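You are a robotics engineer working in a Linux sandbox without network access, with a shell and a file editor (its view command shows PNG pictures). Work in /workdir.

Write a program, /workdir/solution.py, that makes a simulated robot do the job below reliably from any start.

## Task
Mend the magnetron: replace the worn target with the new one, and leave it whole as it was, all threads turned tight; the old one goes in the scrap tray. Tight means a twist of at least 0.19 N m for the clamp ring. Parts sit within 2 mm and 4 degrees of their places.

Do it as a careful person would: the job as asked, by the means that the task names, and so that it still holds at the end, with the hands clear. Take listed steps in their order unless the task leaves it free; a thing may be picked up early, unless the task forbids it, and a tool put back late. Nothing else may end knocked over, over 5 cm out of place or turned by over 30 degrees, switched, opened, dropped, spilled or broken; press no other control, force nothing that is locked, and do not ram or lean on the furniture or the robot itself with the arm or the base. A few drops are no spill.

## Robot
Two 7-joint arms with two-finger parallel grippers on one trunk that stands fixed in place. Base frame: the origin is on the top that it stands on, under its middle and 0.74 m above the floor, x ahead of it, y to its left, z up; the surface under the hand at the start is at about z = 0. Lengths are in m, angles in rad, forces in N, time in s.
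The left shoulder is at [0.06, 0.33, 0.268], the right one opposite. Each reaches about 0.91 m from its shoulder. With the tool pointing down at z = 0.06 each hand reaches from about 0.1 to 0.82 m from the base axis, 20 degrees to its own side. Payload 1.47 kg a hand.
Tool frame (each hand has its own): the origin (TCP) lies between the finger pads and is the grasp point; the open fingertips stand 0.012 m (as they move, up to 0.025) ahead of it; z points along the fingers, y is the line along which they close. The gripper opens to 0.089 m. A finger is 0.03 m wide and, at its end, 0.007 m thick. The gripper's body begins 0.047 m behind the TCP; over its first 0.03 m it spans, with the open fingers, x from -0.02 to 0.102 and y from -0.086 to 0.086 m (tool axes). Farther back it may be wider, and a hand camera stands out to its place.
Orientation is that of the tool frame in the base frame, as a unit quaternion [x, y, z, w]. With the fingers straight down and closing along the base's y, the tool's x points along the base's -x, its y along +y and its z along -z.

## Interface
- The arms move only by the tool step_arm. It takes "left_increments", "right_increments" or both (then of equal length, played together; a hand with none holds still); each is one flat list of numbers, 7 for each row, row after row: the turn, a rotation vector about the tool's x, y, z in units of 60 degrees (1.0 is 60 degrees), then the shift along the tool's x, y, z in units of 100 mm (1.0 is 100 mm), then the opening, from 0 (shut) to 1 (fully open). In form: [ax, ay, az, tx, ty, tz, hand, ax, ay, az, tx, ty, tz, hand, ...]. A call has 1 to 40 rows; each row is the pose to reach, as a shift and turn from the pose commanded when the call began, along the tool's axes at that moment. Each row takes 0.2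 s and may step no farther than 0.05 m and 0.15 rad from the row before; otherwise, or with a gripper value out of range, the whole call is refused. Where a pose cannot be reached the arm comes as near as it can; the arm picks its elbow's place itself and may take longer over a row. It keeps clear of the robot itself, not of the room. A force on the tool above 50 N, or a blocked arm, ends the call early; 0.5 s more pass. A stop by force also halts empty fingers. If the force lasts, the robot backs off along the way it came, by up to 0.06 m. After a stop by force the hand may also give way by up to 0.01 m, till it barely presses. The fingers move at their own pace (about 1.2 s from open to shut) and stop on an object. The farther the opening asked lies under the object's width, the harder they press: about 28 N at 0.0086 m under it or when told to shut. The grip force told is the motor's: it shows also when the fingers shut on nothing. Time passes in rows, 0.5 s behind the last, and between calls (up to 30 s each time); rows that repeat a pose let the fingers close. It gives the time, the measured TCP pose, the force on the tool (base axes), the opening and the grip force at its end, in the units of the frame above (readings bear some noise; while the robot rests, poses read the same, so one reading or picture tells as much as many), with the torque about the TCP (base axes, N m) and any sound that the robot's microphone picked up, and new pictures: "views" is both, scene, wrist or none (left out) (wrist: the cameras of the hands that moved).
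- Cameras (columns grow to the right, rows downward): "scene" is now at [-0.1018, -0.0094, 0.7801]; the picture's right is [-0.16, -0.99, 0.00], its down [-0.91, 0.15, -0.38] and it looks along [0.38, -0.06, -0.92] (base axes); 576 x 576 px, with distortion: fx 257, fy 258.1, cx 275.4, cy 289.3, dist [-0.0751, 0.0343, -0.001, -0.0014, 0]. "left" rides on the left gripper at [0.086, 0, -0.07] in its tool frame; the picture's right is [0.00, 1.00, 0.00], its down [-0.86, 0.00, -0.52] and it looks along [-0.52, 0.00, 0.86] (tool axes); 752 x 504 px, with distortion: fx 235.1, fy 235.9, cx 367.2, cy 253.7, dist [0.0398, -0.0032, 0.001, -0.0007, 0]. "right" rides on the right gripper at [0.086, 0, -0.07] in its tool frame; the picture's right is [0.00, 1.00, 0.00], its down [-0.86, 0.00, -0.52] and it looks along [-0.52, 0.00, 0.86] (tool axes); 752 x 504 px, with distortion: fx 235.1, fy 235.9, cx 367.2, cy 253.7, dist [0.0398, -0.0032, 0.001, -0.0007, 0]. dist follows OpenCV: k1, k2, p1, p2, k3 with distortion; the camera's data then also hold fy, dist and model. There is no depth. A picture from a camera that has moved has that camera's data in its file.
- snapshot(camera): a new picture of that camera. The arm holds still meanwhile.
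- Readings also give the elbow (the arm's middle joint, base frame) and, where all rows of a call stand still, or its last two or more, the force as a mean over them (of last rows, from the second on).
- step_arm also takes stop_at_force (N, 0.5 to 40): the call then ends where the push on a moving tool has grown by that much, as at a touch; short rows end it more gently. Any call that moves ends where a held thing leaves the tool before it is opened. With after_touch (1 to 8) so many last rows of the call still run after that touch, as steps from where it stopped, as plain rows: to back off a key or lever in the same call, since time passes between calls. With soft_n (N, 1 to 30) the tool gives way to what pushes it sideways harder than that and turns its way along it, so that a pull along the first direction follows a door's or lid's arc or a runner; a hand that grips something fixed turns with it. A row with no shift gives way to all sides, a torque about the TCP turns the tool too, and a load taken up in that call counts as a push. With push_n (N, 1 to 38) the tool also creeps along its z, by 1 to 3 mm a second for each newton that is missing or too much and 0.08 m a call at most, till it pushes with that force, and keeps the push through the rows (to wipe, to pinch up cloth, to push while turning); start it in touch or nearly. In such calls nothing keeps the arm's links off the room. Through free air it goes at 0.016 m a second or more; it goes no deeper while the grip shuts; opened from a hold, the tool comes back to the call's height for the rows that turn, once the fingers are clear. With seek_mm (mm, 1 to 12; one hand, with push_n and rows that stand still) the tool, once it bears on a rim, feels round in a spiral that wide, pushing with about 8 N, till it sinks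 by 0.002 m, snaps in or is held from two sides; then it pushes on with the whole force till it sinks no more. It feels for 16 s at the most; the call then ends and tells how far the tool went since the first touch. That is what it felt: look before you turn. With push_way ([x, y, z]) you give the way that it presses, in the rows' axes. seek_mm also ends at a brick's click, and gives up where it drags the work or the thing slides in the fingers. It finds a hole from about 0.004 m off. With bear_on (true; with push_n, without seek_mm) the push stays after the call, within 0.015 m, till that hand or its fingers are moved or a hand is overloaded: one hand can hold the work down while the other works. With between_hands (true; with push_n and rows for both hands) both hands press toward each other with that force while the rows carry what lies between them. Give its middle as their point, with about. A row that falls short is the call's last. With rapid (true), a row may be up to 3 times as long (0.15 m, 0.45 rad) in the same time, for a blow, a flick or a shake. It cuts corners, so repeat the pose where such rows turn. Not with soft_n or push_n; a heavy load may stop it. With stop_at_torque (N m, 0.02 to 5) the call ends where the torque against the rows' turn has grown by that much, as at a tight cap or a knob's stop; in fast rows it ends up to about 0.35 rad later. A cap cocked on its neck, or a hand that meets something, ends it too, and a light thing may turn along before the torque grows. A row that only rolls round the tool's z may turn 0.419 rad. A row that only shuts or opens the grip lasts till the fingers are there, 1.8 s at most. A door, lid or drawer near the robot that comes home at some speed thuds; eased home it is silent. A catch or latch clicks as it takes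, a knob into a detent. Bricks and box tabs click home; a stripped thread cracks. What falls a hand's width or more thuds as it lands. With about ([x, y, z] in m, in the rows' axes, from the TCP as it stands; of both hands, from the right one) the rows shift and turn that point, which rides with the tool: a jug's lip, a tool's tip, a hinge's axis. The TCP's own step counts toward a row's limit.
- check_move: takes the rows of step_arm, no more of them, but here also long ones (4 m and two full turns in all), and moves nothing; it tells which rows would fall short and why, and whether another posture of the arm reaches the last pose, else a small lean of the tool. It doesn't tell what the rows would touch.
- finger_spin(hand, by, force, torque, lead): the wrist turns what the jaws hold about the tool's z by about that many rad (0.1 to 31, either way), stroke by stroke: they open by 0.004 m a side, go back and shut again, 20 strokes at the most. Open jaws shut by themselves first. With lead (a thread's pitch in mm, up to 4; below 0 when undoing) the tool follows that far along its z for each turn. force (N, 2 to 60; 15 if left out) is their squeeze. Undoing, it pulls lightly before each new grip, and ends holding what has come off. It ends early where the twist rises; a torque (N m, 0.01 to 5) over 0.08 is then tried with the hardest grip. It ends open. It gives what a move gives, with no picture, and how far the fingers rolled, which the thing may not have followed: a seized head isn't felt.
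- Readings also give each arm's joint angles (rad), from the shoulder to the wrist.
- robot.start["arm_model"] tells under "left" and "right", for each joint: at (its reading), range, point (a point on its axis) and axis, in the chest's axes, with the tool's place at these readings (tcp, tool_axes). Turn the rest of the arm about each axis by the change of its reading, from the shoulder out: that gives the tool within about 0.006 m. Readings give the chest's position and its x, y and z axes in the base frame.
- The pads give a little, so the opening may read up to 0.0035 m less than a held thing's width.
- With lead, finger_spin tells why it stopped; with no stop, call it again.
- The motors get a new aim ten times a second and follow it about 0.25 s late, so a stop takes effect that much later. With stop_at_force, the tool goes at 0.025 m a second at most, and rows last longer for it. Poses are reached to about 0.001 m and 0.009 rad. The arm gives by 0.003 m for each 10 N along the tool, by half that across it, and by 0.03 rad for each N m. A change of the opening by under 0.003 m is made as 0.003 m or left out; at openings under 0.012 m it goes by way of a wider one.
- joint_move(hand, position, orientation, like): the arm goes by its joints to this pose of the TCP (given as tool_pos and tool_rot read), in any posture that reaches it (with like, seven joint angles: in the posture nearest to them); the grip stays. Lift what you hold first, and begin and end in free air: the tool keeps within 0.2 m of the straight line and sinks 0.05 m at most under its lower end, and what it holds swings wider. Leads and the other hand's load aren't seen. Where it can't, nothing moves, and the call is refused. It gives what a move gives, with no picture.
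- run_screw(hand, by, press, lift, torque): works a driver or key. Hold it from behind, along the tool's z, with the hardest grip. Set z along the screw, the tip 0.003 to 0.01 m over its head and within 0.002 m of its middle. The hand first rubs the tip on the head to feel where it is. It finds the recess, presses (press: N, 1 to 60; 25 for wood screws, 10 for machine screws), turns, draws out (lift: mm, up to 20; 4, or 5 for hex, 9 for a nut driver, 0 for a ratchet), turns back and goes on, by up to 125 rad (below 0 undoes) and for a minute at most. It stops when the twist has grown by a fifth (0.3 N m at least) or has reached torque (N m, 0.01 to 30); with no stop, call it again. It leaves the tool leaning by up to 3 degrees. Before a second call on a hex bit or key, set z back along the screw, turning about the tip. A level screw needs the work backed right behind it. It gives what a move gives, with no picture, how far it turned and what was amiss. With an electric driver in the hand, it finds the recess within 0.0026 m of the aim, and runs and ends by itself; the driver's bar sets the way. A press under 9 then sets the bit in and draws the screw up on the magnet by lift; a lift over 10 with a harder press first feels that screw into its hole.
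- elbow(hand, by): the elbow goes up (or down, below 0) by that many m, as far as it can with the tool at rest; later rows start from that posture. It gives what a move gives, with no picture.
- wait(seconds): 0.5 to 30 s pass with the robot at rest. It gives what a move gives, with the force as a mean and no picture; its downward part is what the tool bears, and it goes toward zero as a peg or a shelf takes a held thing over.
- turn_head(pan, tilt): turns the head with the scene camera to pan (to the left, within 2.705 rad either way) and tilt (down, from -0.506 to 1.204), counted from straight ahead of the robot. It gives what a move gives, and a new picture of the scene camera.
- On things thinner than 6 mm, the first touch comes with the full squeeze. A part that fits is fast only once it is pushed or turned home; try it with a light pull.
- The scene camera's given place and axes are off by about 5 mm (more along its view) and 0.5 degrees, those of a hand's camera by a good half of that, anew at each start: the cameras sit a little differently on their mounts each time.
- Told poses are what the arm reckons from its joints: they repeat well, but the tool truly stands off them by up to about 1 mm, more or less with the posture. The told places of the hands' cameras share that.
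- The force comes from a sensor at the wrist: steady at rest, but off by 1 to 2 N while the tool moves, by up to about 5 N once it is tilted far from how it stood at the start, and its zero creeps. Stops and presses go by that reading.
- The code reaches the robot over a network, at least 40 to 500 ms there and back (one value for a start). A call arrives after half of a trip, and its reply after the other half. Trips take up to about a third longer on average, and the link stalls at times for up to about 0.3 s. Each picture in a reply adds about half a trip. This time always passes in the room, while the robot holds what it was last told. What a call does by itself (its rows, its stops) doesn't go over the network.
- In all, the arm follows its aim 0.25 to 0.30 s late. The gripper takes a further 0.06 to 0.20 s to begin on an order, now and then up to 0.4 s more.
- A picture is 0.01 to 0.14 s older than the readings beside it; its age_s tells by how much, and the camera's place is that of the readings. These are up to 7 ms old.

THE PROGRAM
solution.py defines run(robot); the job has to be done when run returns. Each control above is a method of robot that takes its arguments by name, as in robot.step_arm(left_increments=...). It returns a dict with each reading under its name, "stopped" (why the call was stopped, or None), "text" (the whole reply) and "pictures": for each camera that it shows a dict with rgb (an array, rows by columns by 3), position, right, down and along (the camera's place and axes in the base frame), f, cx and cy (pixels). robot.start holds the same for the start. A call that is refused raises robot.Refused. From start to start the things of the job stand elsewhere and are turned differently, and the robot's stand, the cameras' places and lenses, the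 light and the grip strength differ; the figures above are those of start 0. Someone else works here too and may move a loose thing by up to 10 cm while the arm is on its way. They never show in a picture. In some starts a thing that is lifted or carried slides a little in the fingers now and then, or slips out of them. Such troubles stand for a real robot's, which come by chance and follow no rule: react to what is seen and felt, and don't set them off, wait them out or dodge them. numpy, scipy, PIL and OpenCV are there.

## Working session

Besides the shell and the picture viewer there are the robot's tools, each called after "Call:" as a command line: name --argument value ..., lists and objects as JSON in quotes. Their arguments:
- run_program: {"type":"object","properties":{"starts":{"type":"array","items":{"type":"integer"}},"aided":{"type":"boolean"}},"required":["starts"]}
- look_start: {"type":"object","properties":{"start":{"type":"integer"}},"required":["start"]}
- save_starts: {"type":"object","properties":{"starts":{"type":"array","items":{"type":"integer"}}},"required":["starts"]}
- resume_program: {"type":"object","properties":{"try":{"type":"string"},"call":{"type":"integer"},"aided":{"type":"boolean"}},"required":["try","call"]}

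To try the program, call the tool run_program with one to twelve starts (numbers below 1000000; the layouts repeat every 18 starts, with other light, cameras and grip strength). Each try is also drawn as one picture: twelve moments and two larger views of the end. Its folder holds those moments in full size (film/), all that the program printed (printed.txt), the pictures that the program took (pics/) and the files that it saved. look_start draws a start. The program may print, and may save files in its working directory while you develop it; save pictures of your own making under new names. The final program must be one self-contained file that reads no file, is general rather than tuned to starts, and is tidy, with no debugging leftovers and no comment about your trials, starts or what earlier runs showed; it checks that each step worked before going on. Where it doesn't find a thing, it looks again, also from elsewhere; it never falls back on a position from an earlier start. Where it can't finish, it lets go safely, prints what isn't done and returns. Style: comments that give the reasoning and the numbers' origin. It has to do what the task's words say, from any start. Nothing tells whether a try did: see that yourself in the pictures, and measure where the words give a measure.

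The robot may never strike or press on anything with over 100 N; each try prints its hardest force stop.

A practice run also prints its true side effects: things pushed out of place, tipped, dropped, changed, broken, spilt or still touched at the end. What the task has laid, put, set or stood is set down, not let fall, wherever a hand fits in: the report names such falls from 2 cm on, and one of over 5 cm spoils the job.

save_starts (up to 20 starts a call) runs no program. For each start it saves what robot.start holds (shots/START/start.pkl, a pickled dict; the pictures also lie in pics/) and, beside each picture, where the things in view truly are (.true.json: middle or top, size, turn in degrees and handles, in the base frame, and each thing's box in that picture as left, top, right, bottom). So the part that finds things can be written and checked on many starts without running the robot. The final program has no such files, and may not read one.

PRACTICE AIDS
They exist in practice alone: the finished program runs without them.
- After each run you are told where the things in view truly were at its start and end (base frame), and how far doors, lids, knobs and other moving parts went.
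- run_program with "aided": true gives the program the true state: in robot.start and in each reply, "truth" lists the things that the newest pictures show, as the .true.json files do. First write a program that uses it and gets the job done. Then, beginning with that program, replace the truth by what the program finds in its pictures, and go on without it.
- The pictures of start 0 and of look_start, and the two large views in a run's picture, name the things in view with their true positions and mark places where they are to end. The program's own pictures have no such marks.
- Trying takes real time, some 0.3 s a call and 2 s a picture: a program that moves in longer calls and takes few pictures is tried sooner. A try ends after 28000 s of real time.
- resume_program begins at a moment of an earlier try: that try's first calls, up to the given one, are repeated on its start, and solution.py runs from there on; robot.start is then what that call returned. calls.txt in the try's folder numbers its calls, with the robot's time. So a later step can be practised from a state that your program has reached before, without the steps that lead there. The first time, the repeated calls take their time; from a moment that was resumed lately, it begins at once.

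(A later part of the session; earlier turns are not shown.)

```bash
cd /workdir && cat dev/p3_arm.py
```

```text
# ---------------------------------------------------------------- moving
# A pose is [x, y, z, yaw, lean]: the TCP, the side on which the hand camera stands, and how far
# the fingers are swung away from that side. Poses are blended number by number.

OPEN = 0.0887     # the widest opening
ROOMY = 0.018     # the fingers open by this much more than a part's width to go round it
TRAVEL = 0.19     # TCP height at which a held shield clears the cathode by 20 mm
HOVER = 0.06      # the hand looks at a spot from this far above its pose there
SLIDE = 0.008     # a part may slide down in the fingers by this much
CAMERA = np.array([0.086, 0.0, -0.07])            # its place in the tool frame
READY = [0.0, -0.5, 0.0, 1.9, 0.0, 1.74, 0.0]     # hand high before its shoulder, wrist mid-range
FOLDING = [-1.1, -0.3, 0.0, 1.9, 0.0, 1.54, 0.0]
FOLDED = [-2.18, 0.2, 0.0, 1.5, 0.0, 1.44, 0.0]   # turned out and back, clear of the other arm

# How a part sits in the tool frame, its width between the pads, and the lean for setting it down.
Hold = namedtuple("Hold", "part place axis width lean")


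def tool_axes(yaw, lean):
    return np.array([heading(yaw), heading(yaw - np.pi / 2), -UP]).T @ turn([0.0, -lean, 0.0])


def raised(pose, by):
    return pose + [0, 0, by, 0, 0]


def pose_for(place, yaw, lean, point):
    """The pose that brings a point of the tool frame to that place."""
    return np.r_[place - tool_axes(yaw, lean) @ point, yaw, lean]


def blend(poses, step):
    """Rows from the first pose through the others, within the limit of 0.15 rad a row."""
    rows = []
    for a, b in zip(poses, poses[1:]):
        count = max(np.linalg.norm((b - a)[:3]) / step, np.linalg.norm((b - a)[3:]) / 0.13, 1)
        rows += list(np.linspace(a, b, int(np.ceil(count)) + 1)[1:])
    return rows


def fingertips(opening):
    """How far the fingertips stand ahead of the TCP, as felt on the bench: they swing as they shut."""
    return np.interp(opening, [0, 0.02, 0.038, 0.049, 0.058, 0.07, OPEN],
                     [0.0252, 0.0258, 0.025, 0.0235, 0.0221, 0.0195, 0.013])


def hold_on(part, axis=UP, yaw=0.0, lean=0.0, after=0.0, shift=0.0):
    """A good hold on a part with that axis, for a hand that leans differently after picking it up.

    The pads' middle, 12 mm up from their tips, lies on the part's axis, or a shift beside it. The
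    ends of a lying part are open, so they are pinched 8 mm under its top instead.
    Leaning fingers dip a corner, 15 mm from their middle. Whenever the part stands on an end,
    that corner stays 1.5 mm above the ground.
    """
    axes = tool_axes(yaw, lean)
    width, drop = (part.height, part.radius - 0.008) if abs(axis @ axes[:, 1]) > 0.7 else (2 * part.radius, 0.0)
    place = (fingertips(width) - 0.012) * UP + axes.T @ (shift * heading(yaw) - drop * UP)
    if axis[2] or after != lean:
        standing = lean if axis[2] else after
        tips = max(part.tips, 0.0015 + 0.015 * abs(np.sin(standing)))
        place -= tool_axes(0.0, standing).T @ UP * (tips + 0.012 * np.cos(standing) - part.height / 2)
    return Hold(part, place, axes.T @ axis, width, after)


@lru_cache(16)
def hand_shape(opening):
    """Points on the underside of the hand, in the tool frame.

    Seen from below it is a T: the fingers' links stand out along y, the camera along x.
    """
    finger = [(0.0, fingertips(opening)), (0.007, fingertips(opening)), (0.015, 0.0), (0.03, -0.02), (0.042, -0.047)]
    points = [(x, side * (opening / 2 + out), z) for x in (-0.015, 0.0, 0.015) for side in (-1, 1) for out, z in finger]
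    points += [(x, y, -0.047) for x in (-0.02, 0.02) for y in np.linspace(-0.05, 0.05, 5)]
    points += [(x, y, z) for x, z in ((0.045, -0.047), (0.075, -0.047), (0.102, -0.047), (0.115, -0.085))
               for y in (-0.025, 0.0, 0.025)]
    body = [circle(10) * [0.04, 0.055, 0] - 0.077 * UP]
    return np.vstack([points] + body + [0.055 * circle(10) - back * UP for back in (0.12, 0.17, 0.22, 0.27)])


def hand_points(pose, opening, hold=None):
    """Points of the hand at a pose, and of the rims of what it holds."""
    axes = tool_axes(*pose[3:])
    points = [hand_shape(opening) @ axes.T]
    if hold:
        rim = hold.place + hold.part.radius * spokes(hold.axis, 8)
        points += [(rim + end * hold.axis * hold.part.height) @ axes.T - SLIDE * UP for end in (-0.5, 0.5)]
    return pose[:3] + np.vstack(points)


class Arm:
    """One arm. Rows count from the commanded pose, which is not told, so it is kept as the aim."""

    def __init__(self, robot, side):
        self.robot, self.side = robot, side
        self.model = robot.start["arm_model"][side]
        self.chest = Frame(np.array(robot.start["chest position"]), np.array(robot.start["chest axes"]).T)
        self.base = level(self.chest.place + self.chest.axes @ self.model["point"][0], 0.0)
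        self.hold = None    # of the part in the fingers
        self.pose = np.zeros(5)
        self.read(robot.start)
        self.take_aim()
        self.jaws = min(self.opening, OPEN)
        self.camera_axes = self.tool.axes.T @ told_camera(robot.start["pictures"][side]).axes
        self.bias = None    # how far off the camera sees things, in the tool frame

    def read(self, reply):
        self.tool = Frame(np.array(reply[self.side + "_tool_pos"]),
                          Rotation.from_quat(reply[self.side + "_tool_rot"]).as_matrix())
        self.force = np.array(reply[self.side + "_force"])
        self.twist = reply[self.side + "_torque"][2]
        self.opening = reply[self.side + "_opening"]
        self.text, self.pictures = reply["text"], reply.get("pictures")

    def take_aim(self):
        """Takes the measured pose for the commanded one."""
        axes, self.aim = self.tool.axes, self.tool
        yaw = np.unwrap([self.pose[3], np.arctan2(axes[0, 1], -axes[1, 1])])[1]
        self.pose = np.r_[self.tool.place, yaw, -np.arcsin(axes[2, 0])]

    def command(self, pose):
        self.pose, self.aim = pose, Frame(pose[:3], tool_axes(*pose[3:]))

    def increments(self, poses):
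        turns = Rotation.from_matrix([self.aim.axes.T @ tool_axes(*pose[3:]) for pose in poses]).as_rotvec()
        shifts = (np.array(poses)[:, :3] - self.aim.place) @ self.aim.axes
        rows = np.c_[turns / np.radians(60), shifts / 0.1, np.full(len(poses), self.jaws / OPEN)]
        return {self.side + "_increments": rows.ravel().tolist()}

    def reaches(self, poses):
        try:
            text = self.robot.check_move(**self.increments(poses))["text"]
        except self.robot.Refused:
            return False
        log("      check", len(poses), np.round(poses[-1], 3), text[:150].replace("\n", " "))  #DBG
        return "every row is in reach" in text

    def yaws(self, place, first=0.0, step=15):
        """Yaws in steps of so many degrees within the wrist's 3 rad to either side, for work at a place."""
        yaws = first + np.radians(np.arange(-450, 451, step))
        return yaws[np.abs(yaws - bearing(place - self.base)) < 3.0]

    def spans(self, pose):
        """Whether a pose is worth a check for reach.

        The wrist, 0.22 m up the tool, gets 0.74 m from the base. The folded elbow keeps it 0.178 m
        away with the tool at the bench, and 0.14 m at the magnetron's height.
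        """
        wrist = pose[:3] - 0.22 * tool_axes(*pose[3:])[:, 2]
        return np.interp(wrist[2], [0.255, 0.355], [0.178, 0.14]) < apart(wrist, self.base) < 0.74

    def strain(self, pose):
        """A small cost for a wrist far from mid-range, and a large one near its ends."""
        outward = bearing(pose[:3] - self.base)
        return 0.1 * abs(pose[3] - 0.6 * outward) + 3 * max(abs(pose[3] - outward) - 2.4, 0)

    def move(self, *poses, step=0.04, still=0, **options):
        """Goes through the poses and stays for some rows; tells whether it was stopped."""
        rows = blend([self.pose, *poses], step) + [poses[-1]] * still
        while rows:
            # A call takes 40 rows, and a rotation vector tells less than half a turn.
            count = sum(np.linalg.norm((row - self.pose)[3:]) < 3.0 for row in rows[:40])
            before, some, rows = self.pose, rows[:count], rows[count:]
            reply = self.robot.step_arm(**self.increments(some), **options)
            self.read(reply)
            stopped = reply["stopped"] or ""
            self.command(some[-1])
            show(self, reply, options)  #DBG
            if "row's line" in stopped:
                line = np.array(blend([before, *some], 0.0002))
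                self.command(line[np.argmin(np.linalg.norm(line[:, :3] - self.tool.place, axis=1))])
            elif stopped or "push_n" in options or "out of reach" in self.text:
                self.take_aim()
            # The pads give by up to 3.5 mm, so a narrower opening means that the part has gone.
            if self.hold and ("held thing" in stopped or self.opening < self.hold.width - 0.005):
                part = self.hold.part
                part.place, self.hold = self.load(), None
                raise Lost(part, "slipped out of the fingers")
            if "out of reach" in self.text:
                raise Short("the %s arm falls short" % self.side)
            if "held thing" in stopped:
                # Fingertips that have pressed on something count as having held it.
                return self.move(poses[-1], step=step, **options)
            if stopped:
                return True
        return False

    def travel(self, *poses, **options):
        """A move through free air, which also shows how well the aim is known.

        The tool stops about 0.4 mm off at random, so small misses are believed only in part.
        """
        stopped = self.move(*poses, **options)
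        miss = self.tool.place - poses[-1][:3]
        if stopped or np.linalg.norm(miss) > 0.01:
            self.take_aim()
            raise Trouble("the %s arm didn't get to its place" % self.side)
        tilt = Rotation.from_matrix(self.tool.axes @ self.aim.axes.T).as_rotvec()
        self.aim = Frame(self.aim.place + miss * (0.3 if np.linalg.norm(miss) < 0.0015 else 0.8),
                         turn(0.3 * tilt) @ self.aim.axes)
        return np.linalg.norm(miss)

    def settle(self, pose):
        """Travels to the pose, and again while it misses that by over a millimetre."""
        for _ in range(3):
            if self.travel(pose) < 0.001:
                break

    def touch(self, depth, push=2.0):
        """Sinks by that depth at the most, till it bears with that push; tells whether it does.

        A stop by force leaves the tool barely touching. The arm gives 1 mm for about 2.3 N, so
        steps of 0.7 mm build the push up gently.
        """
        free, lowest = self.force[2], raised(self.pose, -depth)
        for _ in range(4):
            if self.pose[2] > lowest[2]:
                self.move(lowest, step=0.001, stop_at_force=3)
                for _ in range(6):
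                    if self.force[2] - free > push:
                        return True
                    self.move(raised(self.pose, -0.0007), still=1)
        return False

    def ease(self):
        """Gives way to a sideways push, at the arm's 3 N a millimetre."""
        for _ in range(3):
            if np.hypot(*self.force[:2]) > 3:
                self.move(self.pose + np.r_[self.force[:2] / 3000, 0, 0, 0], still=1)
                self.take_aim()

    def spread(self, opening):
        self.jaws, self.hold = min(opening, OPEN), None
        self.move(self.pose, still=1)

    def grip(self, hold):
        self.jaws = 0.0
        self.move(self.pose, still=2)
        if abs(self.opening - hold.width) > 0.004:
            raise Lost(hold.part, "is not between the fingers")
        self.hold = hold

    def load(self):
        """Where the centre of the held part is."""
        return self.tool.place + self.tool.axes @ self.hold.place

    def look(self):
        """A picture from the hand, placed by the tool's reading, as that is what the arm steers by."""
        self.move(self.pose, views="wrist")
        place = self.tool.place + self.tool.axes @ (CAMERA if self.bias is None else CAMERA - self.bias)
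        _last.update(picture=self.pictures[self.side], tool=tuple(self.tool), camera_axes=self.camera_axes, side=self.side, bias=self.bias)  #DBG
        return View(self.pictures[self.side], Frame(place, self.tool.axes @ self.camera_axes))

    def swing(self, joints):
        """Goes by the joints to a posture; the arm model gives the tool's pose there."""
        turned, shift = np.eye(3), np.zeros(3)
        for angle, at, point, axis in zip(joints, *(self.model[key] for key in ("at", "point", "axis"))):
            pivot, step = turned @ point + shift, turn(turned @ axis * (angle - at))
            turned, shift = step @ turned, step @ (shift - pivot) + pivot
        place = self.chest.place + self.chest.axes @ (turned @ self.model["tcp"] + shift)
        axes = self.chest.axes @ turned @ np.transpose(self.model["tool_axes"])
        reply = self.robot.joint_move(hand=self.side, position=place.tolist(), like=joints,
                                      orientation=Rotation.from_matrix(axes).as_quat().tolist())
        self.read(reply)
        self.pose = np.zeros(5)
        self.take_aim()
        show(self, reply, {"swing": reply[self.side + "_joint angles"]})  #DBG
        if np.linalg.norm(self.tool.place - place) > 0.02:
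            raise Trouble("the %s arm didn't get to its posture" % self.side)
        self.aim = Frame(place, axes)


# ---------------------------------------------------------------- the bench

class Room:
    """What stands on the bench, as a height over each point."""

    def __init__(self, parts):
        self.parts = parts
        self.cathode = None   # its axis, at the height that the main arm's readings give the bench
        self.rest = None      # middle of the new target's rest
        self.leaflet = None   # frame at the middle of its foot
        self.tray = None      # frame at the middle of its floor
        self.blocked = []     # spots where a part met something unforeseen

    def seat(self, part):
        return self.cathode + part.seat * UP

    def crowns(self, place):
        """Whether a part with that centre is on top of the magnetron."""
        return apart(place, self.cathode) < 0.03 and place[2] > 0.095

    def ground(self, place):
        """Height of the bench, or of the tray's floor."""
        return self.cathode[2] + self.tray.place[2] * self.in_tray(place)

    def in_tray(self, place, margin=0.0):
        """Whether a place lies that far inside of the tray's 94 x 124 mm floor."""
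        local = np.abs((place - self.tray.place) @ self.tray.axes)
        return (local[..., 0] < 0.047 - margin) & (local[..., 1] < 0.062 - margin)

    def backdrop(self, points, margin):
        """Height of the leaflet, which rises 265 mm over 150 mm, and of the wall with its pipes."""
        local = (points - self.leaflet.place) @ self.leaflet.axes
        wedge = np.clip(1.75 * (local[..., 0] + margin), 0, 0.275) * (np.abs(local[..., 1]) < 0.21 + margin)
        return np.where(points[..., 0] + margin > 0.56, 1.0, wedge)

    def tiles(self, z):
        """Points 40 mm apart on a level, over the bench as far as the arms reach."""
        tiles = square(0.88, 0.04).reshape(-1, 3)
        tiles = tiles[(tiles[:, 0] > -0.1) & (self.backdrop(tiles, -0.02) == 0)]
        return tiles + z * UP

    def top(self, points, margin, without=None):
        """Height of whatever stands within the margin of each point, with some room above it."""
        # The magnetron's column, flange, water fittings and foot; the rest's plate and post.
        posts = [(self.cathode, radius, height) for radius, height in
                 ((0.022, 0.124), (0.027, 0.095), (0.056, 0.062), (0.075, 0.04), (0.097, 0.014))]
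        posts += [(self.rest, 0.055, 0.008), (self.rest, 0.013, 0.02)]
        posts += [(spot, 0.03, 0.058) for spot in self.blocked]
        posts += [(part.place, part.radius + part.height / 4 * np.hypot(*part.axis[:2]),
                   part.place[2] + part.stature(part.axis) + 0.008) for part in self.parts if part.name != without]
        rim = self.in_tray(points, -margin - 0.003) & ~self.in_tray(points, margin)
        heights = [height * (apart(points, middle) < radius + margin) for middle, radius, height in posts]
        return np.max(heights + [0.028 * rim, self.backdrop(points, margin)], axis=0)

    def sunk(self, hands, margin, without=None):
        """For each set of points, how far it must rise to keep that margin from everything."""
        hands = np.asarray(hands)
        return (self.top(hands, margin, without) - hands[..., 2]).max(-1)

    def hidden(self, place, pose, without):
        """The share of the hand camera's line of sight to a place that runs through other things."""
        line = np.linspace(place, pose[:3] + tool_axes(*pose[3:]) @ CAMERA, 12)
        return np.mean(self.top(line, 0.012, without) > line[:, 2])

    def way(self, start, goal, bow, opening, hold):
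        """Waypoints on the lowest arch over what stands between, so that nothing can fall far.

        Its middle bows out to x = bow, which takes it round the mast and the arms' bases.
        """
        middle = np.maximum((start + goal) / 2, [bow, *[-np.inf] * 4])
        half = blend([start, middle], 0.01)
        poses = np.array([start, *half, *blend([middle, goal], 0.01)])
        hands = [hand_points(pose, opening, hold) for pose in poses]
        need = poses[:, 2] + np.maximum(self.sunk(hands, 0.012, hold and hold.part.name), 0)
        corners = [0]
        while corners[-1] < len(poses) - 1:
            slopes = (need[corners[-1] + 1:] - need[corners[-1]]) / np.arange(1, len(poses) - corners[-1])
            corners.append(corners[-1] + 1 + np.flatnonzero(slopes > slopes.max() - 1e-6)[-1])
        poses[:, 2] = np.interp(np.arange(len(poses)), corners, need[corners])
        # The arm rounds corners, so a rise at the start gets a row to end in.
        rise = [poses[0]] * 2 if poses[0, 2] > start[2] else []
        return rise + list(poses[sorted({*corners[1:], len(half)})]) + [goal] * int(poses[-1, 2] > goal[2])

    def free_spots(self, part, arms, near):
        """Spots on the bare bench for a part, roomy ones near the given place first.

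        They lie between the arms' bases, as the bench may end just beyond these. Each of the arms
        works upright at ease 0.26 to 0.62 m from its base, and can lean as well beyond 0.34 m.
        """
        spots = (square(0.3, 0.02) + [0.3, 0.0, 0.0]).reshape(-1, 3)
        spots = spots[(spots[:, 0] > 0.21) & (spots[:, 0] < 0.41)]
        radii = np.array([apart(spots, arm.base) for arm in arms])
        margins = part.radius + np.array([0.015, 0.03, 0.045, 0.06, 0.075])
        space = np.sum([self.top(spots, margin, part.name) == 0 for margin in margins], axis=0)
        good = (space > 0) & (radii.min(0) > 0.26) & (radii.max(0) < 0.62)
        costs = apart(spots, near) - 0.08 * space + 2 * np.maximum(0.34 - radii.min(0), 0)
        chosen = []
        for spot in spots[good][np.argsort(costs[good])]:
            if len(chosen) < 4 and all(apart(spot, other) > 0.05 for other in chosen):
                chosen.append(spot)
        return chosen
```

```bash
cd /workdir && sed -n 1,400p dev/p4_job.py
```

```text
# ---------------------------------------------------------------- the job

POST = 0.018      # height of the post on which the new target lies
PITCH = 0.0012    # the ring's thread: 3 turns raise it by 3.5 mm
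TIGHT = 0.29      # N m: half as much again as asked, and less than the ring comes with
# Leans at picking up and at setting down. Leaning gets the camera past what is in its way. Changing
# the lean tips a part over by a quarter turn; at either end the hand just clears the bench.
LEANS = [(lean, lean) for lean in (0.0, -0.25, 0.25, -0.5, 0.5, -0.8)]
TURNS = [(np.pi / 6, -np.pi / 3), (-np.pi / 3, np.pi / 6)]

Option = namedtuple("Option", "cost arm pose hold")


def distinct(options):
    """The five cheapest options that differ from each other in yaw or place."""
    chosen = []
    for option in sorted(options, key=lambda option: option.cost):
        if all(abs(option.pose[3] - pose[3]) > 0.5 or apart(option.pose, pose) > 0.04 for _, _, pose, _ in chosen):
            chosen.append(option)
    return chosen[:5]


class Job:
    def __init__(self, robot):
        self.robot = robot
        self.shield, self.ring, self.worn, self.new = self.parts = make_parts()
        self.room = Room(self.parts)
        self.arms = [Arm(robot, "left"), Arm(robot, "right")]
        self.main = None     # the arm that works at the magnetron
        self.arm = None      # the arm that is out
        self.yaws = None     # first, middle and last yaw of a stroke of the main arm's wrist there
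        self.ready = False   # the magnetron has been measured
        self.views = []      # of the bench as it was at first: one from each hand, then from the head
        self.glance = None   # the last close view of a loose part
        self.duds = []       # places that only seemed to hold the magnetron
        self.failed = []     # poses from which a part could not be taken

    # ------------------------------------------------------------ finding things

    def scene(self, pan=0.0, before=None):
        return View(self.robot.turn_head(pan=pan, tilt=1.2)["pictures"]["scene"], before=before)

    def look_round(self):
        """Takes a view from each hand and turns both arms away."""
        for arm in self.arms:
            # The hand is about to turn round: up over the leaflet, and back from the wall.
            with suppress(Short):
                arm.move(np.r_[min(arm.pose[0], 0.34), arm.pose[1], 0.42, arm.pose[3:]])
        views = []
        for arm in self.arms:
            arm.swing(READY)
            views.append(arm.look())
            arm.swing(FOLDING)
            arm.swing(FOLDED)
        return views

    def survey(self):
        """Finds leaflet, magnetron, tray and new target. Each call adds a view with the head turned anew."""
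        self.use(None)
        self.views = self.views or self.look_round()
        self.views.append(self.scene((0.0, 0.5, -0.5)[(len(self.views) - 2) % 3]))
        score, foot, angle = max(map(see_leaflet, self.views[2:]), key=lambda seen: seen[0])
        log("leaflet", score, foot, np.degrees(angle), true("leaflet"))  #DBG
        if score < 0.4:
            raise Trouble("the leaflet is not in sight")
        self.room.leaflet = Frame(foot, turn(angle * UP))
        self.room.cathode = level(self.find(self.shield, self.shield.seat - self.shield.height / 2), 0.0)
        self.note_seats()
        if not self.find_tray(self.views, [0.25, 0.0], 0.6):
            raise Trouble("the scrap tray is not in sight")
        self.room.rest = self.find(self.new, POST)
        self.new.place, self.new.axis = self.room.rest, UP
        self.main = max(self.arms, key=lambda arm: apart(arm.base, self.room.cathode))

    def note_seats(self):
        for part in (self.shield, self.ring, self.worn):
            part.place, part.axis, part.lost = self.room.seat(part), UP, False

    def find_tray(self, views, near, reach):
        score, middle, angle = max((see_tray(view, near, reach) for view in views), key=lambda seen: seen[0])
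        log("tray", score, middle, np.degrees(angle), true("scrap tray"))  #DBG
        # The tray's walls shift it by up to 8 mm in a near picture; that is no sign of a move.
        if score > 0.4 and (self.room.tray is None or apart(middle, self.room.tray.place) > 0.015):
            self.room.tray = Frame(level(middle, 0.004), turn(angle * UP))
        return score > 0.4

    def mistaken(self, view, part, place):
        """Whether a look-alike lies in that line of sight: the leaflet, the magnetron or another part.

        Seen from above, the rest's square plate also passes for a shield on its side.
        """
        room = self.room
        if room.backdrop(view.along(place, 0.0), 0.0) > 0.02:
            return True
        spots = [(other.place + up * other.height * UP, 0.8 * other.radius + 0.004) for other in self.parts
                 for up in (0.0, 0.5) if other is not part and other.place is not None and not other.lost
                 and not (part.hole and other.mounted)]
        if room.cathode is not None and not room.crowns(place):
            spots += [(level(room.cathode, z), 0.024) for z in np.arange(0.05, 0.135, 0.01)]
        if room.rest is not None and part.grey:
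            spots.append((level(room.rest, 0.005), 0.024))
        return any(apart(view.along(place, spot[2]), spot) < radius for spot, radius in spots)

    def guesses(self, part, view, tiles, axes):
        """Where the part may be, by one view. Things that merely share its colour score less than 0.25."""
        return [fit for fit in candidates(view, part, tiles, axes)
                if fit.score > 0.25 and not self.mistaken(view, part, fit.place)]

    def find(self, part, floor):
        """The place at that height that looks most like the upright part in all first views together."""
        places = [fit.place for view in self.views for fit in self.guesses(part, view, self.room.tiles(floor), [UP])
                  if all(apart(fit.place, dud) > 0.03 for dud in self.duds)]
        if not places:
            raise Trouble("the %s is not in sight" % part.name)
        fits = [[match(view, part, place, 0.015, [UP], [floor])[0] for view in self.views] for place in places]
        best = max(fits, key=lambda fits: sum(fit.score ** 2 for fit in fits))
        log("found", part.name, [(mm(fit.place)[:2].tolist(), round(fit.score, 2)) for fit in best], true(part))  #DBG
        return np.average([fit.place for fit in best], axis=0, weights=[fit.score ** 2 for fit in best])

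    def view_over(self, part, point):
        """A view from as near above a point as the hand gets, with the least in its way; or None."""
        room, plans = self.room, []
        for arm in self.arms:
            poses = np.array([np.r_[point + 0.08 * UP + back * heading(yaw), yaw, lean]
                              for yaw in arm.yaws(point, step=30)
                              for back, lean in ((0.0, 0.0), (0.0, -0.5), (0.06, 0.0), (0.06, 0.4))])
            poses[:, 2] += np.maximum(room.sunk([hand_points(pose, OPEN) for pose in poses], 0.02), 0)
            options = []
            for pose in filter(arm.spans, poses[poses[:, 2] < point[2] + 0.25]):
                cost = 2 * np.abs(pose[:3] - point).sum() + 0.1 * abs(pose[4]) + room.hidden(point, pose, part.name)
                options.append(Option(cost + 0.2 * (arm.strain(pose) + (arm is not self.main)), arm, pose, None))
            plans += distinct(options)
        for _, arm, pose, _ in sorted(plans, key=lambda plan: plan.cost):
            self.use(arm)
            arm.spread(OPEN)
            way = self.route([arm.pose], pose, OPEN, None)
            if way:
                with suppress(Short):
                    arm.travel(*way)
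                return arm.look()
        return None

    def search(self, part):
        """Looks for a part that is not where it was: from the head, then closely at each likely place."""
        def misses(place):
            return np.sum(apart(place, part.misses) < 0.02)

        def promise(fit):
            # The bare cathode looks much like any of the parts, so it counts for half.
            return fit.score / (1 + room.crowns(fit.place) + 0.2 * misses(fit.place))

        room, seat = self.room, self.room.seat(part)
        tiles = room.tiles(0.0)
        if apart(part.place, seat) < 0.12 and part.place[2] > 0.1:
            # It may have fallen on the magnetron, and a ring may have knocked the target out of it.
            tiles = np.vstack([tiles, seat - part.height / 2 * UP, level(seat, 0.125)])
            self.new.home &= part is not self.ring
        part.mounted, part.home, part.astray = False, False, True
        part.misses.append(part.place)
        stuck = misses(part.place) > 2
        if stuck and part is self.worn and room.in_tray(part.place, 0.01) and part.place[2] < 0.03:
            # It has fallen where it belongs, and too near to a wall for the fingers.
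            part.home, part.lost, part.astray = True, False, False
            return
        vantages = [level(part.place, 0.12)] + [np.array([0.27, y, 0.12]) for y in (-0.45, -0.15, 0.15, 0.45)]
        vantages.sort(key=lambda vantage: apart(vantage, part.place))
        self.use(None)
        view, found, tried = self.scene(before=self.views[2]), [], []
        for look in range(15):
            found += self.guesses(part, view, tiles, stances(part, 16)) if view else []
            found = [fit for fit in found if all(apart(fit.place, place) > 0.015 for place in tried)]
            log("   guesses", [(mm(fit.place).tolist(), round(float(fit.score), 2), round(fit.axis[2])) for fit in sorted(found, key=lambda fit: -fit.score)[:6]], true(part))  #DBG
            # The part may be hidden, so every third look is a wide one from elsewhere. After vain
            # tries at one place, the wide ones come first.
            if vantages and (stuck or not found or look % 3 == 2):
                view = self.view_over(part, vantages.pop(0))
            elif found:
                _, part.place, part.axis = max(found, key=promise)
                tried.append(part.place)
                view = self.view_over(part, part.place)
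                if view and self.recognise(part, view):
                    break
            else:
                view = None
        else:
            raise Trouble("the %s is nowhere in sight" % part.name)
        part.lost = False
        # A ring at the start of its thread stands 4 mm high, and on the target 7 mm.
        if part.axis[2] > 0.99 and apart(part.place, seat) < 0.005 and -0.004 < part.place[2] - seat[2] < 0.01:
            part.place, part.axis, part.mounted, part.astray = seat, UP, True, False

    def recognise(self, part, view):
        """Notes how a loose part lies in a close view; tells whether it is there."""
        floor = part.floor()
        axes, floors = [part.axis], [floor - 0.01, floor, floor + 0.01]
        if part.astray:
            axes += stances(part, 24, propped=True)
            floors = [floor, 0.0, 0.012] + [0.055, 0.11, 0.125] * int(apart(part.place, self.room.cathode) < 0.1)
        fit = identify(view, part, axes, floors)
        log("   sight", part.name, "%.2f" % fit.score, mm(fit.place), "tilt %.0f to %.0f" % (np.degrees(np.arccos(fit.axis[2])), np.degrees(bearing(fit.axis))), true(part))  #DBG
        dump(part, "astray" if part.astray else "sight")  #DBG
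        if fit.score < part.sure or self.mistaken(view, part, fit.place):
            return False
        if part.astray:
            # A disc is the same either way up, and a view from the side doesn't tell a ring's ends apart.
            end_on = abs(fit.axis @ unit(view.place - fit.place)) > 0.5
            known = fit.axis if part.hole and end_on else part.axis if part.hole else UP
            part.axis = fit.axis if fit.axis @ known >= 0 else -fit.axis
        # The line of sight is surer than the distance, so the part is set on what it stands on.
        # The distance is good to 6 mm once the camera's error is known, and else to 12 mm.
        part.place, self.glance = fit.place, view
        slack, ground = 0.012 if self.arm.bias is None else 0.006, self.room.ground(fit.place)
        if floor > ground + 0.006 and abs(part.floor() - floor) < slack and not part.astray:
            part.place = view.along(fit.place, floor + part.stature(part.axis))
        elif part.floor() < ground + slack:
            part.place = view.along(fit.place, ground + part.stature(part.axis))
        return True

    def sight(self, part):
        if not self.recognise(part, self.arm.look()):
            raise Lost(part, "is not where it was")

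    def measure(self, part, near, reach):
        """The place of an upright part in the fingers or on the magnetron, or None.

        These hide its lower end, which is left out except for the shield with its faint inner edge.
        """
        view, floors = self.arm.look(), near[2] - part.height / 2 + np.arange(-0.012, 0.013, 0.004)
        fit = refine(view, part, match(view, part, near, reach, [UP], floors)[0], whole=part.grey)
        log("   measure", part.name, "%.2f" % fit.score, mm(fit.place), np.degrees(fit.axis[:2]).round(1), true(part))  #DBG
        dump(part, "measure")  #DBG
        return fit.place if fit.score > 0.35 else None

    def gauge(self):
        """Looks at the part between the fingers and notes where it sits."""
        arm = self.arm
        place = self.measure(arm.hold.part, arm.load(), 0.01)
        if place is not None:
            arm.hold = arm.hold._replace(place=arm.tool.axes.T @ (place - arm.tool.place))
            log("   hold", mm(arm.hold.place), "nominal", mm(hold_on(arm.hold.part).place))  #DBG

    # ------------------------------------------------------------ carrying things

    def use(self, arm):
        """Turns the arm that is out away, and brings that one out, if any."""
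        if self.arm is not arm:
            if self.arm:
                self.withdraw()
                self.arm.swing(FOLDING)
                self.arm.swing(FOLDED)
                self.arm = None
            if arm:
                arm.swing(FOLDING)
                arm.swing(READY)
                self.arm = arm

    def withdraw(self):
        """Brings the hand up before its shoulder. That also sets right an elbow that has drifted."""
        arm = self.arm
        way = self.route([arm.pose], np.r_[arm.base + [0.3, 0.0, 0.42], 0.0, 0.0], arm.opening, arm.hold)
        with suppress(Short):
            arm.move(*way or [raised(arm.pose, 0.12), np.r_[0.3, arm.pose[1], 0.36, arm.pose[3:]]])
        arm.swing(READY)

    def route(self, before, goal, opening, hold, *beyond):
        """The first way from the last of some poses to the goal that the arm can follow; or None."""
        straight = (before[-1][0] + goal[0]) / 2
        for bow in [straight] + [x for x in (0.26, 0.32) if x > straight + 0.01]:
            way = self.room.way(before[-1], goal, bow, opening, hold)
            if self.arm.reaches([*before[1:], *way, *beyond]):
                return way
        return None

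    def approach(self, before, low, opening, hold):
        """A way to over a pose. The reach is checked 10 mm deeper, so that the pose isn't at the limit."""
        return self.route(before, raised(low, HOVER), opening, hold, raised(low, 0.02), low, raised(low, -0.01))

    def rank(self, options, scrape):
        """The best few options. Each pays for the room that its hand lacks.

        The heights of things are overstated, so the hand may be allowed to scrape them by so much.
        """
        options = [option for option in options if option.arm.spans(option.pose)]
        if not options:
            return []
        hands = [hand_points(option.pose, option.hold.width + ROOMY) for option in options]
        sunk = np.array([self.room.sunk(hands, margin, options[0].hold.part.name) for margin in (0.003, 0.012, 0.025)])
        costs = [3.0, 1.0, 0.5] @ (sunk > 0.001) + 200 * np.maximum(sunk[0], 0)
        costs += [option.cost + option.arm.strain(option.pose) for option in options]
        return distinct(options[k]._replace(cost=costs[k]) for k in np.flatnonzero(sunk[0] < scrape + 0.001))

    def pickups(self, arm, part, lean, after):
        """Options for gripping a part where it lies. One that has fallen may lie against anything."""
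        axis = squared(part.axis)
        place, options = level(part.place, part.floor() + part.stature(axis)), []
        for yaw in arm.yaws(place) if axis[2] else arm.yaws(place, bearing(axis), 90):
            for shift in (0.0, 0.007, -0.007) if part.astray and after == lean else (0.0,):
                hold = hold_on(part, axis, yaw, lean, after, shift)
                pose = pose_for(place, yaw, lean, hold.place)
                # Best is an upright hand that is out already, or one that tips a toppled part up.
                cost = 100 * abs(shift) + 0.7 * (arm is not self.arm)
                cost += (4 * abs(lean) + 3 * (axis[2] < 1)) * (after == lean)
                cost += 3 * sum(apart(pose, other) < 0.03 and abs(np.sin(yaw - other[3])) < 0.35 for other in self.failed)
                if part.astray and self.glance:
                    # The fingers should come down on bare bench, and at a propped part's level sides.
                    tips = hand_points(pose, hold.width + ROOMY)
                    tips = tips[np.argsort(tips[:, 2])[:12]] * [1, 1, 0] + part.floor() * UP
                    cost += 3 * (1 - self.glance.share(self.glance.bench, tips))
                    cost += 6 * abs(axis[2] * part.axis @ heading(yaw + np.pi / 2))
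                    cost += 5 * self.room.hidden(place, raised(pose, 0.04), part.name)
                if after == lean or (tool_axes(yaw, after) @ hold.axis)[2] > axis[2] + 0.9:
                    options.append(Option(cost, arm, pose, hold))
        return self.rank(options, 0.012 * part.astray)

    def setdowns(self, arm, hold, spots):
        """Poses for setting a part down. One left lying needs room for the hand that will stand it up."""
        options = []
        for number, spot in enumerate(spots):
            for yaw in arm.yaws(spot):
                axis, cost = squared(tool_axes(yaw, hold.lean) @ hold.axis), 0.3 * number
                then = replace(hold.part, place=spot + hold.part.stature(axis) * UP, axis=axis, astray=False)
                if axis[2] == 0:
                    cost += min([10] + [best.cost for pair in TURNS for best in self.pickups(arm, then, *pair)])
                options.append(Option(cost, arm, pose_for(then.place, yaw, hold.lean, hold.place), hold))
        return [option.pose for option in self.rank(options, 0.0)]

    def take(self, part, arms, leans, goals):
        """Picks the part up, if one of the arms gets to it and on to one of the poses goals(arm, hold)."""
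        options = [option for arm in arms for pair in leans for option in self.pickups(arm, part, *pair)]
        plans = ((option, goals(option.arm, option.hold)) for option in sorted(options, key=lambda option: option.cost))
        for (cost, arm, low, hold), poses in islice(filter(lambda plan: plan[1], plans), 12):
            self.use(arm)
            arm.spread(hold.width + ROOMY)
            way = self.approach([arm.pose], low, arm.jaws, None)
            log("   plan", arm.side, "cost %.1f" % cost, mm(low[:3]), np.degrees([low[3], low[4], hold.lean]).round(), "width", hold.width, bool(way))  #DBG
            if way and any(self.approach([arm.pose, *way, raised(low, 0.016)], pose, hold.width, hold) for pose in poses):
                arm.travel(*way)
                self.pick(low, hold)
                return True
            self.failed.append(low)
        return False

    def fetch(self, part, arms, leans, goals):
        """Takes a part. Where no hand gets to both it and its goal, it has to go by way of the bench."""
        if not self.take(part, arms, leans, goals):
            part.astray = True
            raise Trouble("the %s is out of reach" % part.name)

    def pick(self, low, hold):
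        """Takes a part up from above. A loose one may have been moved, so it is looked at down to the last."""
        arm, part = self.arm, hold.part
        self.failed.append(low)
        for slack in (0.02, 0.008):
            foot, axis = level(part.place, part.floor()), part.axis
            if not part.mounted:
                self.sight(part)
            shift = level(part.place, part.floor()) - foot
            if np.linalg.norm(shift) > slack or abs(squared(part.axis) @ squared(axis)) < 0.94 or part.hole and part.axis @ axis < 0:
                raise Trouble("the %s has been moved" % part.name)
            low = low + np.r_[shift, 0.0, 0.0]
            depth = part.place[2] + part.stature(part.axis) - hand_points(low, arm.jaws)[:, 2].min()
            arm.travel(raised(low, depth + 0.008), stop_at_force=6)
        # Fingertips that meet the ground early will do, if they are 3 mm down the part's side.
        if arm.move(low, step=0.004, stop_at_force=5):
            if arm.pose[2] - low[2] > depth - 0.003:
                raise Lost(part, "can't be got at")
            arm.move(raised(arm.pose, 0.0005), still=1)
        arm.grip(hold._replace(place=arm.tool.axes.T @ (part.place - arm.tool.place) * [1, 0, 1]))
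        self.failed.pop()
        self.lift()

    def lift(self):
        """Draws the gripped part 16 mm up: out of its seat, but not so high that a slip would matter."""
        arm, part = self.arm, self.arm.hold.part
        arm.move(raised(arm.pose, 0.016), step=0.003)
        part.mounted = part.home = False

    def hover(self, spots):
        """Carries the held part over the best of the spots; gives the pose for setting it down there."""
        arm = self.arm
        for _ in range(2):
            for low in self.setdowns(arm, arm.hold, spots):
                way = self.approach([arm.pose], low, arm.hold.width, arm.hold)
                if way:
                    arm.travel(*way)
                    return low
            self.withdraw()
        raise Trouble("no place to set a part down is in reach")

    def put(self, spots):
        """Sets the held part down at one of the spots, and looks whether it stays."""
        arm, hold, part = self.arm, self.arm.hold, self.arm.hold.part
        low = self.hover(spots)
        try:
            # The part may hang up to 20 mm off its nominal hold; a touch beyond that is something else.
            landed = not arm.move(raised(low, 0.02), step=0.005, stop_at_force=4) and arm.touch(0.04, 1.0)
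        except Short:
            landed = False
        if not landed:
            self.room.blocked.append(low[:3])
```

```bash
cd /workdir && sed -n 401,800p dev/p4_job.py
```

```text
            raise Trouble("the %s can't be set down there" % part.name)
        part.axis = squared(arm.tool.axes @ hold.axis)
        part.place = level(arm.load(), self.room.ground(arm.load()) + part.stature(part.axis))
        arm.spread(hold.width + ROOMY)
        arm.travel(raised(low, HOVER), step=0.015)
        self.sight(part)

    def parking(self, arm, part):
        """Free spots for a part. The worn target may be needed by either arm, the others by the main one."""
        return self.room.free_spots(part, self.arms if part is self.worn else [arm, self.main], part.place)

    def set_aside(self):
        self.put(self.parking(self.arm, self.arm.hold.part))

    def tidy(self, part):
        """Moves a stray part to a free spot, tipping it towards upright where the hand has room for that."""
        leans = LEANS + TURNS * int(squared(part.axis)[2] < 1)
        if not self.take(part, self.arms, leans, lambda arm, hold: self.setdowns(arm, hold, self.parking(arm, part))):
            raise Lost(part, "is out of both arms' reach")
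        self.set_aside()
        if part.axis[2] > 0.98:
            part.axis, part.astray = UP, False

    # ------------------------------------------------------------ work at the magnetron

    def at_seat(self, part, yaw=None):
        """The pose for gripping a part on the magnetron."""
        return pose_for(self.room.seat(part), self.yaws[1] if yaw is None else yaw, 0.0, hold_on(part).place)

    def go_over(self, pose):
        arm = self.main
        self.use(arm)
        way = self.route([arm.pose], raised(pose, TRAVEL - pose[2]), arm.opening, arm.hold)
        if way is None:
            raise Trouble("the %s arm finds no way to the magnetron" % arm.side)
        arm.travel(*way)

    def feel_shield(self):
        """Sets the fingertips on the shield's 10 mm wide top; gives its height over its seat."""
        arm, opening = self.main, 0.041
        top = self.room.seat(self.shield) + self.shield.height / 2 * UP
        pose = pose_for(top, self.yaws[1], 0.0, fingertips(opening) * UP)
        arm.travel(raised(pose, 0.025))
        arm.spread(opening)
        arm.settle(raised(pose, 0.012))
        if not arm.touch(0.018):
            raise Lost(self.shield, "is not on the magnetron")
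        return arm.tool.place[2] - pose[2]

    def find_stroke(self):
        """Comes over the magnetron and finds a range of up to 120 degrees for the wrist there."""
        arm, shield = self.main, self.shield
        # At this yaw the camera and the open fingers are farthest from the other arm's base.
        best = np.sign(arm.base[1]) * np.pi / 4
        self.go_over(self.at_seat(shield, best))
        yaws = best + np.radians(13) * np.arange(-7, 8)
        free = [arm.reaches([self.at_seat(shield, yaw)]) for yaw in yaws]
        ranges = [yaws[[k, k + steps]] for steps in range(10, 3, -1)
                  for k in sorted(range(15 - steps), key=lambda k: abs(2 * k + steps - 14))
                  if all(free[k:k + steps + 1])]
        if not ranges:
            raise Trouble("the wrist has no room to turn at the magnetron")
        # 5 degrees at either end are left to spare.
        self.yaws = np.linspace(*(ranges[0] + np.radians([5, -5])), 3)

    def find_axis(self):
        """Finds the magnetron's axis and height in the main arm's own readings."""
        arm, shield = self.main, self.shield
        self.find_stroke()
        # The camera's error turns with the hand, so looks from two sides part it from the place.
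        rows, seen = [], []
        for yaw in self.yaws[::2]:
            arm.travel(np.r_[self.room.cathode[:2], 0.18, yaw, 0.0], still=1)
            place = self.measure(shield, self.room.seat(shield), 0.025)
            if place is None:
                self.duds.append(self.room.cathode)
                raise Trouble("the magnetron is not where it seemed to be")
            rows.append(np.c_[np.eye(2), arm.tool.axes[:2, :2]])
            seen.append(place[:2])
        self.room.cathode = level(np.linalg.solve(np.vstack(rows), np.concatenate(seen)), 0.0)
        log("axis by sight", mm(self.room.cathode))  #DBG
        self.room.cathode[2] = self.feel_shield()
        # Fingers that shut on the shield draw the tool onto its axis, along their closing line.
        lines, offsets = [], []
        for yaw in self.yaws[[0, 2, 1]]:
            self.reach_for(shield, yaw)
            arm.grip(hold_on(shield))
            lines.append(arm.tool.axes[:2, 1])
            offsets.append(lines[-1] @ arm.tool.place[:2])
            arm.spread(OPEN)
        self.room.cathode[:2] = np.linalg.lstsq(lines, offsets, rcond=None)[0]
        log("axis by touch", mm(self.room.cathode), mm(np.array(lines) @ self.room.cathode[:2] - offsets), np.degrees(self.yaws))  #DBG
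        self.note_seats()
        self.learn_bias(shield)
        self.ready = True

    def off_seat(self, part):
        """Where the camera sees a mounted part, counted from its seat."""
        place = self.measure(part, self.room.seat(part), 0.012)
        if place is None:
            raise Lost(part, "is not seen on the magnetron")
        return place - self.room.seat(part)

    def learn_bias(self, part):
        """Takes the camera's error from a part that is known to be in its seat."""
        arm = self.main
        miss = self.off_seat(part) @ arm.tool.axes
        arm.bias = miss if arm.bias is None else arm.bias + miss
        log("bias", part.name, mm(arm.bias))  #DBG

    def reach_for(self, part, yaw=None):
        """Puts the open fingers round a part on the magnetron."""
        arm, low = self.main, self.at_seat(part, yaw)
        over = raised(low, part.height - part.tips + 0.013)
        if self.arm is arm and apart(arm.pose, low) < 0.01:
            arm.travel(raised(arm.pose, max(over[2] - arm.pose[2], 0.0)))
        else:
            self.go_over(low)
        arm.jaws = 2 * part.radius + ROOMY
        arm.travel(over, still=3)
        arm.travel(low, step=0.004, stop_at_force=5)

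    def take_off_shield(self):
        self.reach_for(self.shield)
        self.main.grip(hold_on(self.shield))
        self.lift()
        self.set_aside()

    def take_off_ring(self):
        """Unscrews the right-hand thread stroke by stroke, with a light pull after each."""
        arm, ring = self.main, self.ring
        first, _, last = self.yaws
        self.reach_for(ring)
        if ring.home:
            self.learn_bias(ring)
        ring.home = False
        # Twice the thread's 3 turns, in case the fingers slip.
        for turns in np.arange(0, 6, (last - first) / (2 * np.pi)):
            start = raised(self.at_seat(ring, first), min(turns, 3) * PITCH)
            arm.travel(start)
            arm.grip(hold_on(ring))
            # Rising a little more than the thread does keeps the ring from falling back into it.
            arm.move(start + [0, 0, 0.0016, last - first, 0])
            if not arm.move(raised(arm.pose, 0.008), step=0.001, stop_at_force=4):
                break
            arm.spread(2 * ring.radius + 0.012)
        else:
            raise Trouble("the clamp ring doesn't come loose")
        log("ring free after", turns)  #DBG
        ring.mounted = False
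        self.set_aside()

    def tray_spots(self):
        """Spots in the tray: its middle, or a little off where that is too near to a base."""
        return [self.room.tray.place + self.room.tray.axes @ [x, y, 0.0]
                for x, y in ((0, 0), (0.008, 0.02), (0.008, -0.02), (-0.008, 0.02), (-0.008, -0.02))]

    def check_tray(self):
        """The tray is loose, so it is looked for again: from the hand, or else from the head."""
        near = self.room.tray.place
        if not (self.find_tray([self.arm.look()], near, 0.12) or self.find_tray([self.scene()], near, 0.3)):
            raise Trouble("the scrap tray is not in sight")

    def scrap_worn_target(self):
        worn = self.worn
        self.fetch(worn, self.arms, LEANS, lambda arm, hold: self.setdowns(arm, hold, self.tray_spots()))
        self.hover(self.tray_spots())
        self.check_tray()
        self.put(self.tray_spots())
        self.check_tray()
        if not self.room.in_tray(worn.place, worn.radius - 0.006):
            raise Trouble("the worn target is not in the tray")
        worn.home = True

    def offer(self, part, rim, sunk):
        """Lowers a part onto the magnetron, feels round till sunk(its height over its seat), and lets go.

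        Off the axis it bears at the height "rim" over its seat.
        """
        arm, seat = self.main, self.room.seat(part)
        self.fetch(part, [arm], LEANS[:1], lambda *_: [raised(self.at_seat(part), rim)])
        self.go_over(self.at_seat(part))
        for _ in range(3):
            arm.move(raised(self.at_seat(part), rim + 0.014), step=0.01)
            self.gauge()
            low = pose_for(seat, self.yaws[1], 0.0, arm.hold.place)
            arm.settle(raised(low, rim + 0.004))
            arm.touch(rim + 0.008)
            log("   offered at", mm(arm.tool.place - low[:3]), true(part))  #DBG
            arm.move(arm.pose, still=3, push_n=5, seek_mm=3)
            arm.ease()
            log("   sought", mm(arm.tool.place - low[:3]), arm.force)  #DBG
            self.gauge()
            log("   gap", mm(arm.load() - seat))  #DBG
            if sunk(arm.load()[2] - seat[2]):
                part.place, part.axis, part.mounted = seat, UP, True
                return arm.spread(2 * part.radius + 0.014)
        raise Trouble("the %s doesn't go into its place" % part.name)

    def held_all_round(self):
        """Whether the pocket's wall stops the target on all four sides.

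        Against a wall, 3 mm build up 4 N or more; sliding on the rim takes under 2 N.
        """
        arm, middle, pushes = self.main, self.main.pose, []
        for way in circle(4):
            arm.move(middle + np.r_[0.003 * way, 0, 0], step=0.001, still=1)
            pushes.append(-arm.force @ way)
        arm.move(middle, step=0.001)
        log("   pushes", np.round(pushes, 1))  #DBG
        return min(pushes[0] + pushes[2], pushes[1] + pushes[3]) > 5

    def fit_new_target(self):
        arm, new = self.main, self.new
        self.offer(new, 0.002, lambda height: height < 0.004 and self.held_all_round())
        arm.travel(raised(arm.pose, 0.012))
        # With its foot hidden in the pocket, the target is seen up to 3.5 mm off.
        if np.linalg.norm(self.off_seat(new)) > 0.006:
            raise Lost(new, "has left its pocket")
        new.home = True

    def screw_down(self):
        """Turns the ring down stroke by stroke till it gets snug, then on to the full twist."""
        arm, ring = self.main, self.ring
        first, _, last = self.yaws
        for turns in np.arange(0, 6, (last - first) / (2 * np.pi)):
            start = raised(self.at_seat(ring, last), max(3 - turns, 0) * PITCH)
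            arm.travel(start)
            arm.grip(hold_on(ring))
            # Sinking 1.6 mm bears on the ring with about 4 N, so that the thread catches.
            snug = arm.move(raised(start, -0.0016), start + [0, 0, -0.002, first - last, 0], stop_at_torque=0.15)
            arm.spread(2 * ring.radius + 0.012)
            if snug:
                break
        log("   turned", turns, true(ring))  #DBG
        arm.travel(self.at_seat(ring, last))
        free = arm.twist
        arm.grip(hold_on(ring))
        while arm.twist - free < TIGHT and arm.pose[3] > first:
            arm.move(arm.pose - [0, 0, 0, 0.05, 0], still=1)
        twist = arm.twist - free
        log("   twist", twist, true(ring))  #DBG
        arm.spread(2 * ring.radius + ROOMY)
        return twist

    def fit_ring(self):
        arm, ring = self.main, self.ring
        # On the start of its thread the ring stands up to 4 mm high, on top of the target 7 mm.
        if ring.mounted:
            self.reach_for(ring)
        else:
            self.offer(ring, 0.007, lambda height: height < 0.0053)
        twist = self.screw_down()
        arm.travel(self.at_seat(ring))
        # A target on the rim of its pocket would hold the ring 2 mm high, so both are fitted again.
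        if twist < TIGHT or self.off_seat(ring)[2] > 0.0014:
            self.new.home = False
            raise Trouble("the clamp ring doesn't come down tight")
        ring.home = True

    def fit_shield(self):
        arm, shield = self.main, self.shield
        self.offer(shield, 0.045, lambda height: height < 0.006)
        arm.travel(raised(arm.pose, TRAVEL - arm.pose[2]), step=0.015)
        proud = self.feel_shield()
        log("   shield proud by", mm(proud))  #DBG
        # A push fit takes 35 N at the most; each millimetre adds about 2.3 N.
        for _ in range(25):
            arm.move(raised(arm.pose, -0.001), still=1)
            clicked = "heard" in arm.text
            if clicked or arm.force[2] > 40:
                break
        log("   pressed", arm.force, clicked)  #DBG
        arm.move(raised(arm.pose, 0.03), step=0.005)
        proud = self.feel_shield()
        log("   shield proud by", mm(proud))  #DBG
        arm.travel(raised(arm.pose, 0.04))
        # Before it clicks, the shield stands about 1.1 mm proud.
        if proud > (0.0015 if clicked else 0.0006):
            raise Trouble("the shield doesn't click home")
        shield.home = True

    # ------------------------------------------------------------ the order of work

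    def step(self):
        """Does what the state of the parts calls for."""
        shield, ring, worn, new = self.parts
        lost = [part for part in self.parts if part.lost]
        astray = [part for part in self.parts if part.astray]
        log("==", [(part.name, "".join(k[0] for k in ("mounted", "home", "lost", "astray") if getattr(part, k))) for part in self.parts])  #DBG
        if not self.ready:
            self.survey()
            self.find_axis()
        elif lost:
            self.search(lost[0])
        elif astray:
            self.tidy(astray[0])
        elif shield.mounted:
            self.take_off_shield()
        elif ring.mounted and not new.home:
            self.take_off_ring()
        elif not worn.home:
            self.scrap_worn_target()
        elif not new.home:
            self.fit_new_target()
        elif not ring.home:
            self.fit_ring()
        else:
            self.fit_shield()

    def back_off(self):
        """Frees the hand: it lets go of what is mounted, rises, and sets down what it still holds."""
        arm = self.arm
        if not arm.hold or arm.hold.part.mounted:
            arm.spread(max(arm.opening, arm.jaws) + 0.012)
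        with suppress(Short):
            arm.move(raised(arm.pose, np.clip(TRAVEL - arm.pose[2], 0.0, 0.07)), step=0.012)
        if arm.hold:
            self.set_aside()
        self.withdraw()

    def work(self):
        """Steps on till all parts are home. The job itself has 7 steps; the rest are for troubles."""
        troubles, upset = Counter(), False
        for _ in range(80):
            try:
                if upset and self.arm:
                    self.back_off()
                upset = False
                if all(part.home for part in self.parts):
                    return self.withdraw()
                self.step()
            except (Trouble, self.robot.Refused) as trouble:
                log("!! TROUBLE", repr(trouble), true(trouble.part) if isinstance(trouble, Lost) else "")  #DBG
                upset = True
                if isinstance(trouble, Lost):
                    trouble.part.lost = True
                troubles[str(trouble)] += 1
                if troubles[str(trouble)] == 8:
                    raise
        raise Trouble("too much has gone wrong")

    def give_up(self):
        """Leaves the hand empty and clear. A part with no free spot in reach is lowered where it is."""
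        for _ in range(2):
            with suppress(Trouble, self.robot.Refused):
                return self.back_off()
            with suppress(Trouble, self.robot.Refused):
                if self.arm.hold and self.arm.touch(self.arm.pose[2]):
                    self.arm.spread(self.arm.hold.width + ROOMY)


def run(robot):
    job = Job(robot)
    debug(robot, job)  #DBG
    try:
        job.work()
    except Exception as trouble:   # whatever ends the work, the hand has to let go safely
        import traceback; traceback.print_exc()  #DBG
        if job.arm:
            job.give_up()
        tasks = [(job.worn, "scrapping the worn target"), (job.new, "fitting the new target"),
                 (job.ring, "tightening the clamp ring on it"), (job.shield, "pressing the shield home")]
        undone = [task for part, task in tasks if not (part.home and (job.new.home or part is job.worn))]
        print("Stopped: %s. Not done: %s." % (trouble, ", ".join(undone) or "clearing the hand"))
```

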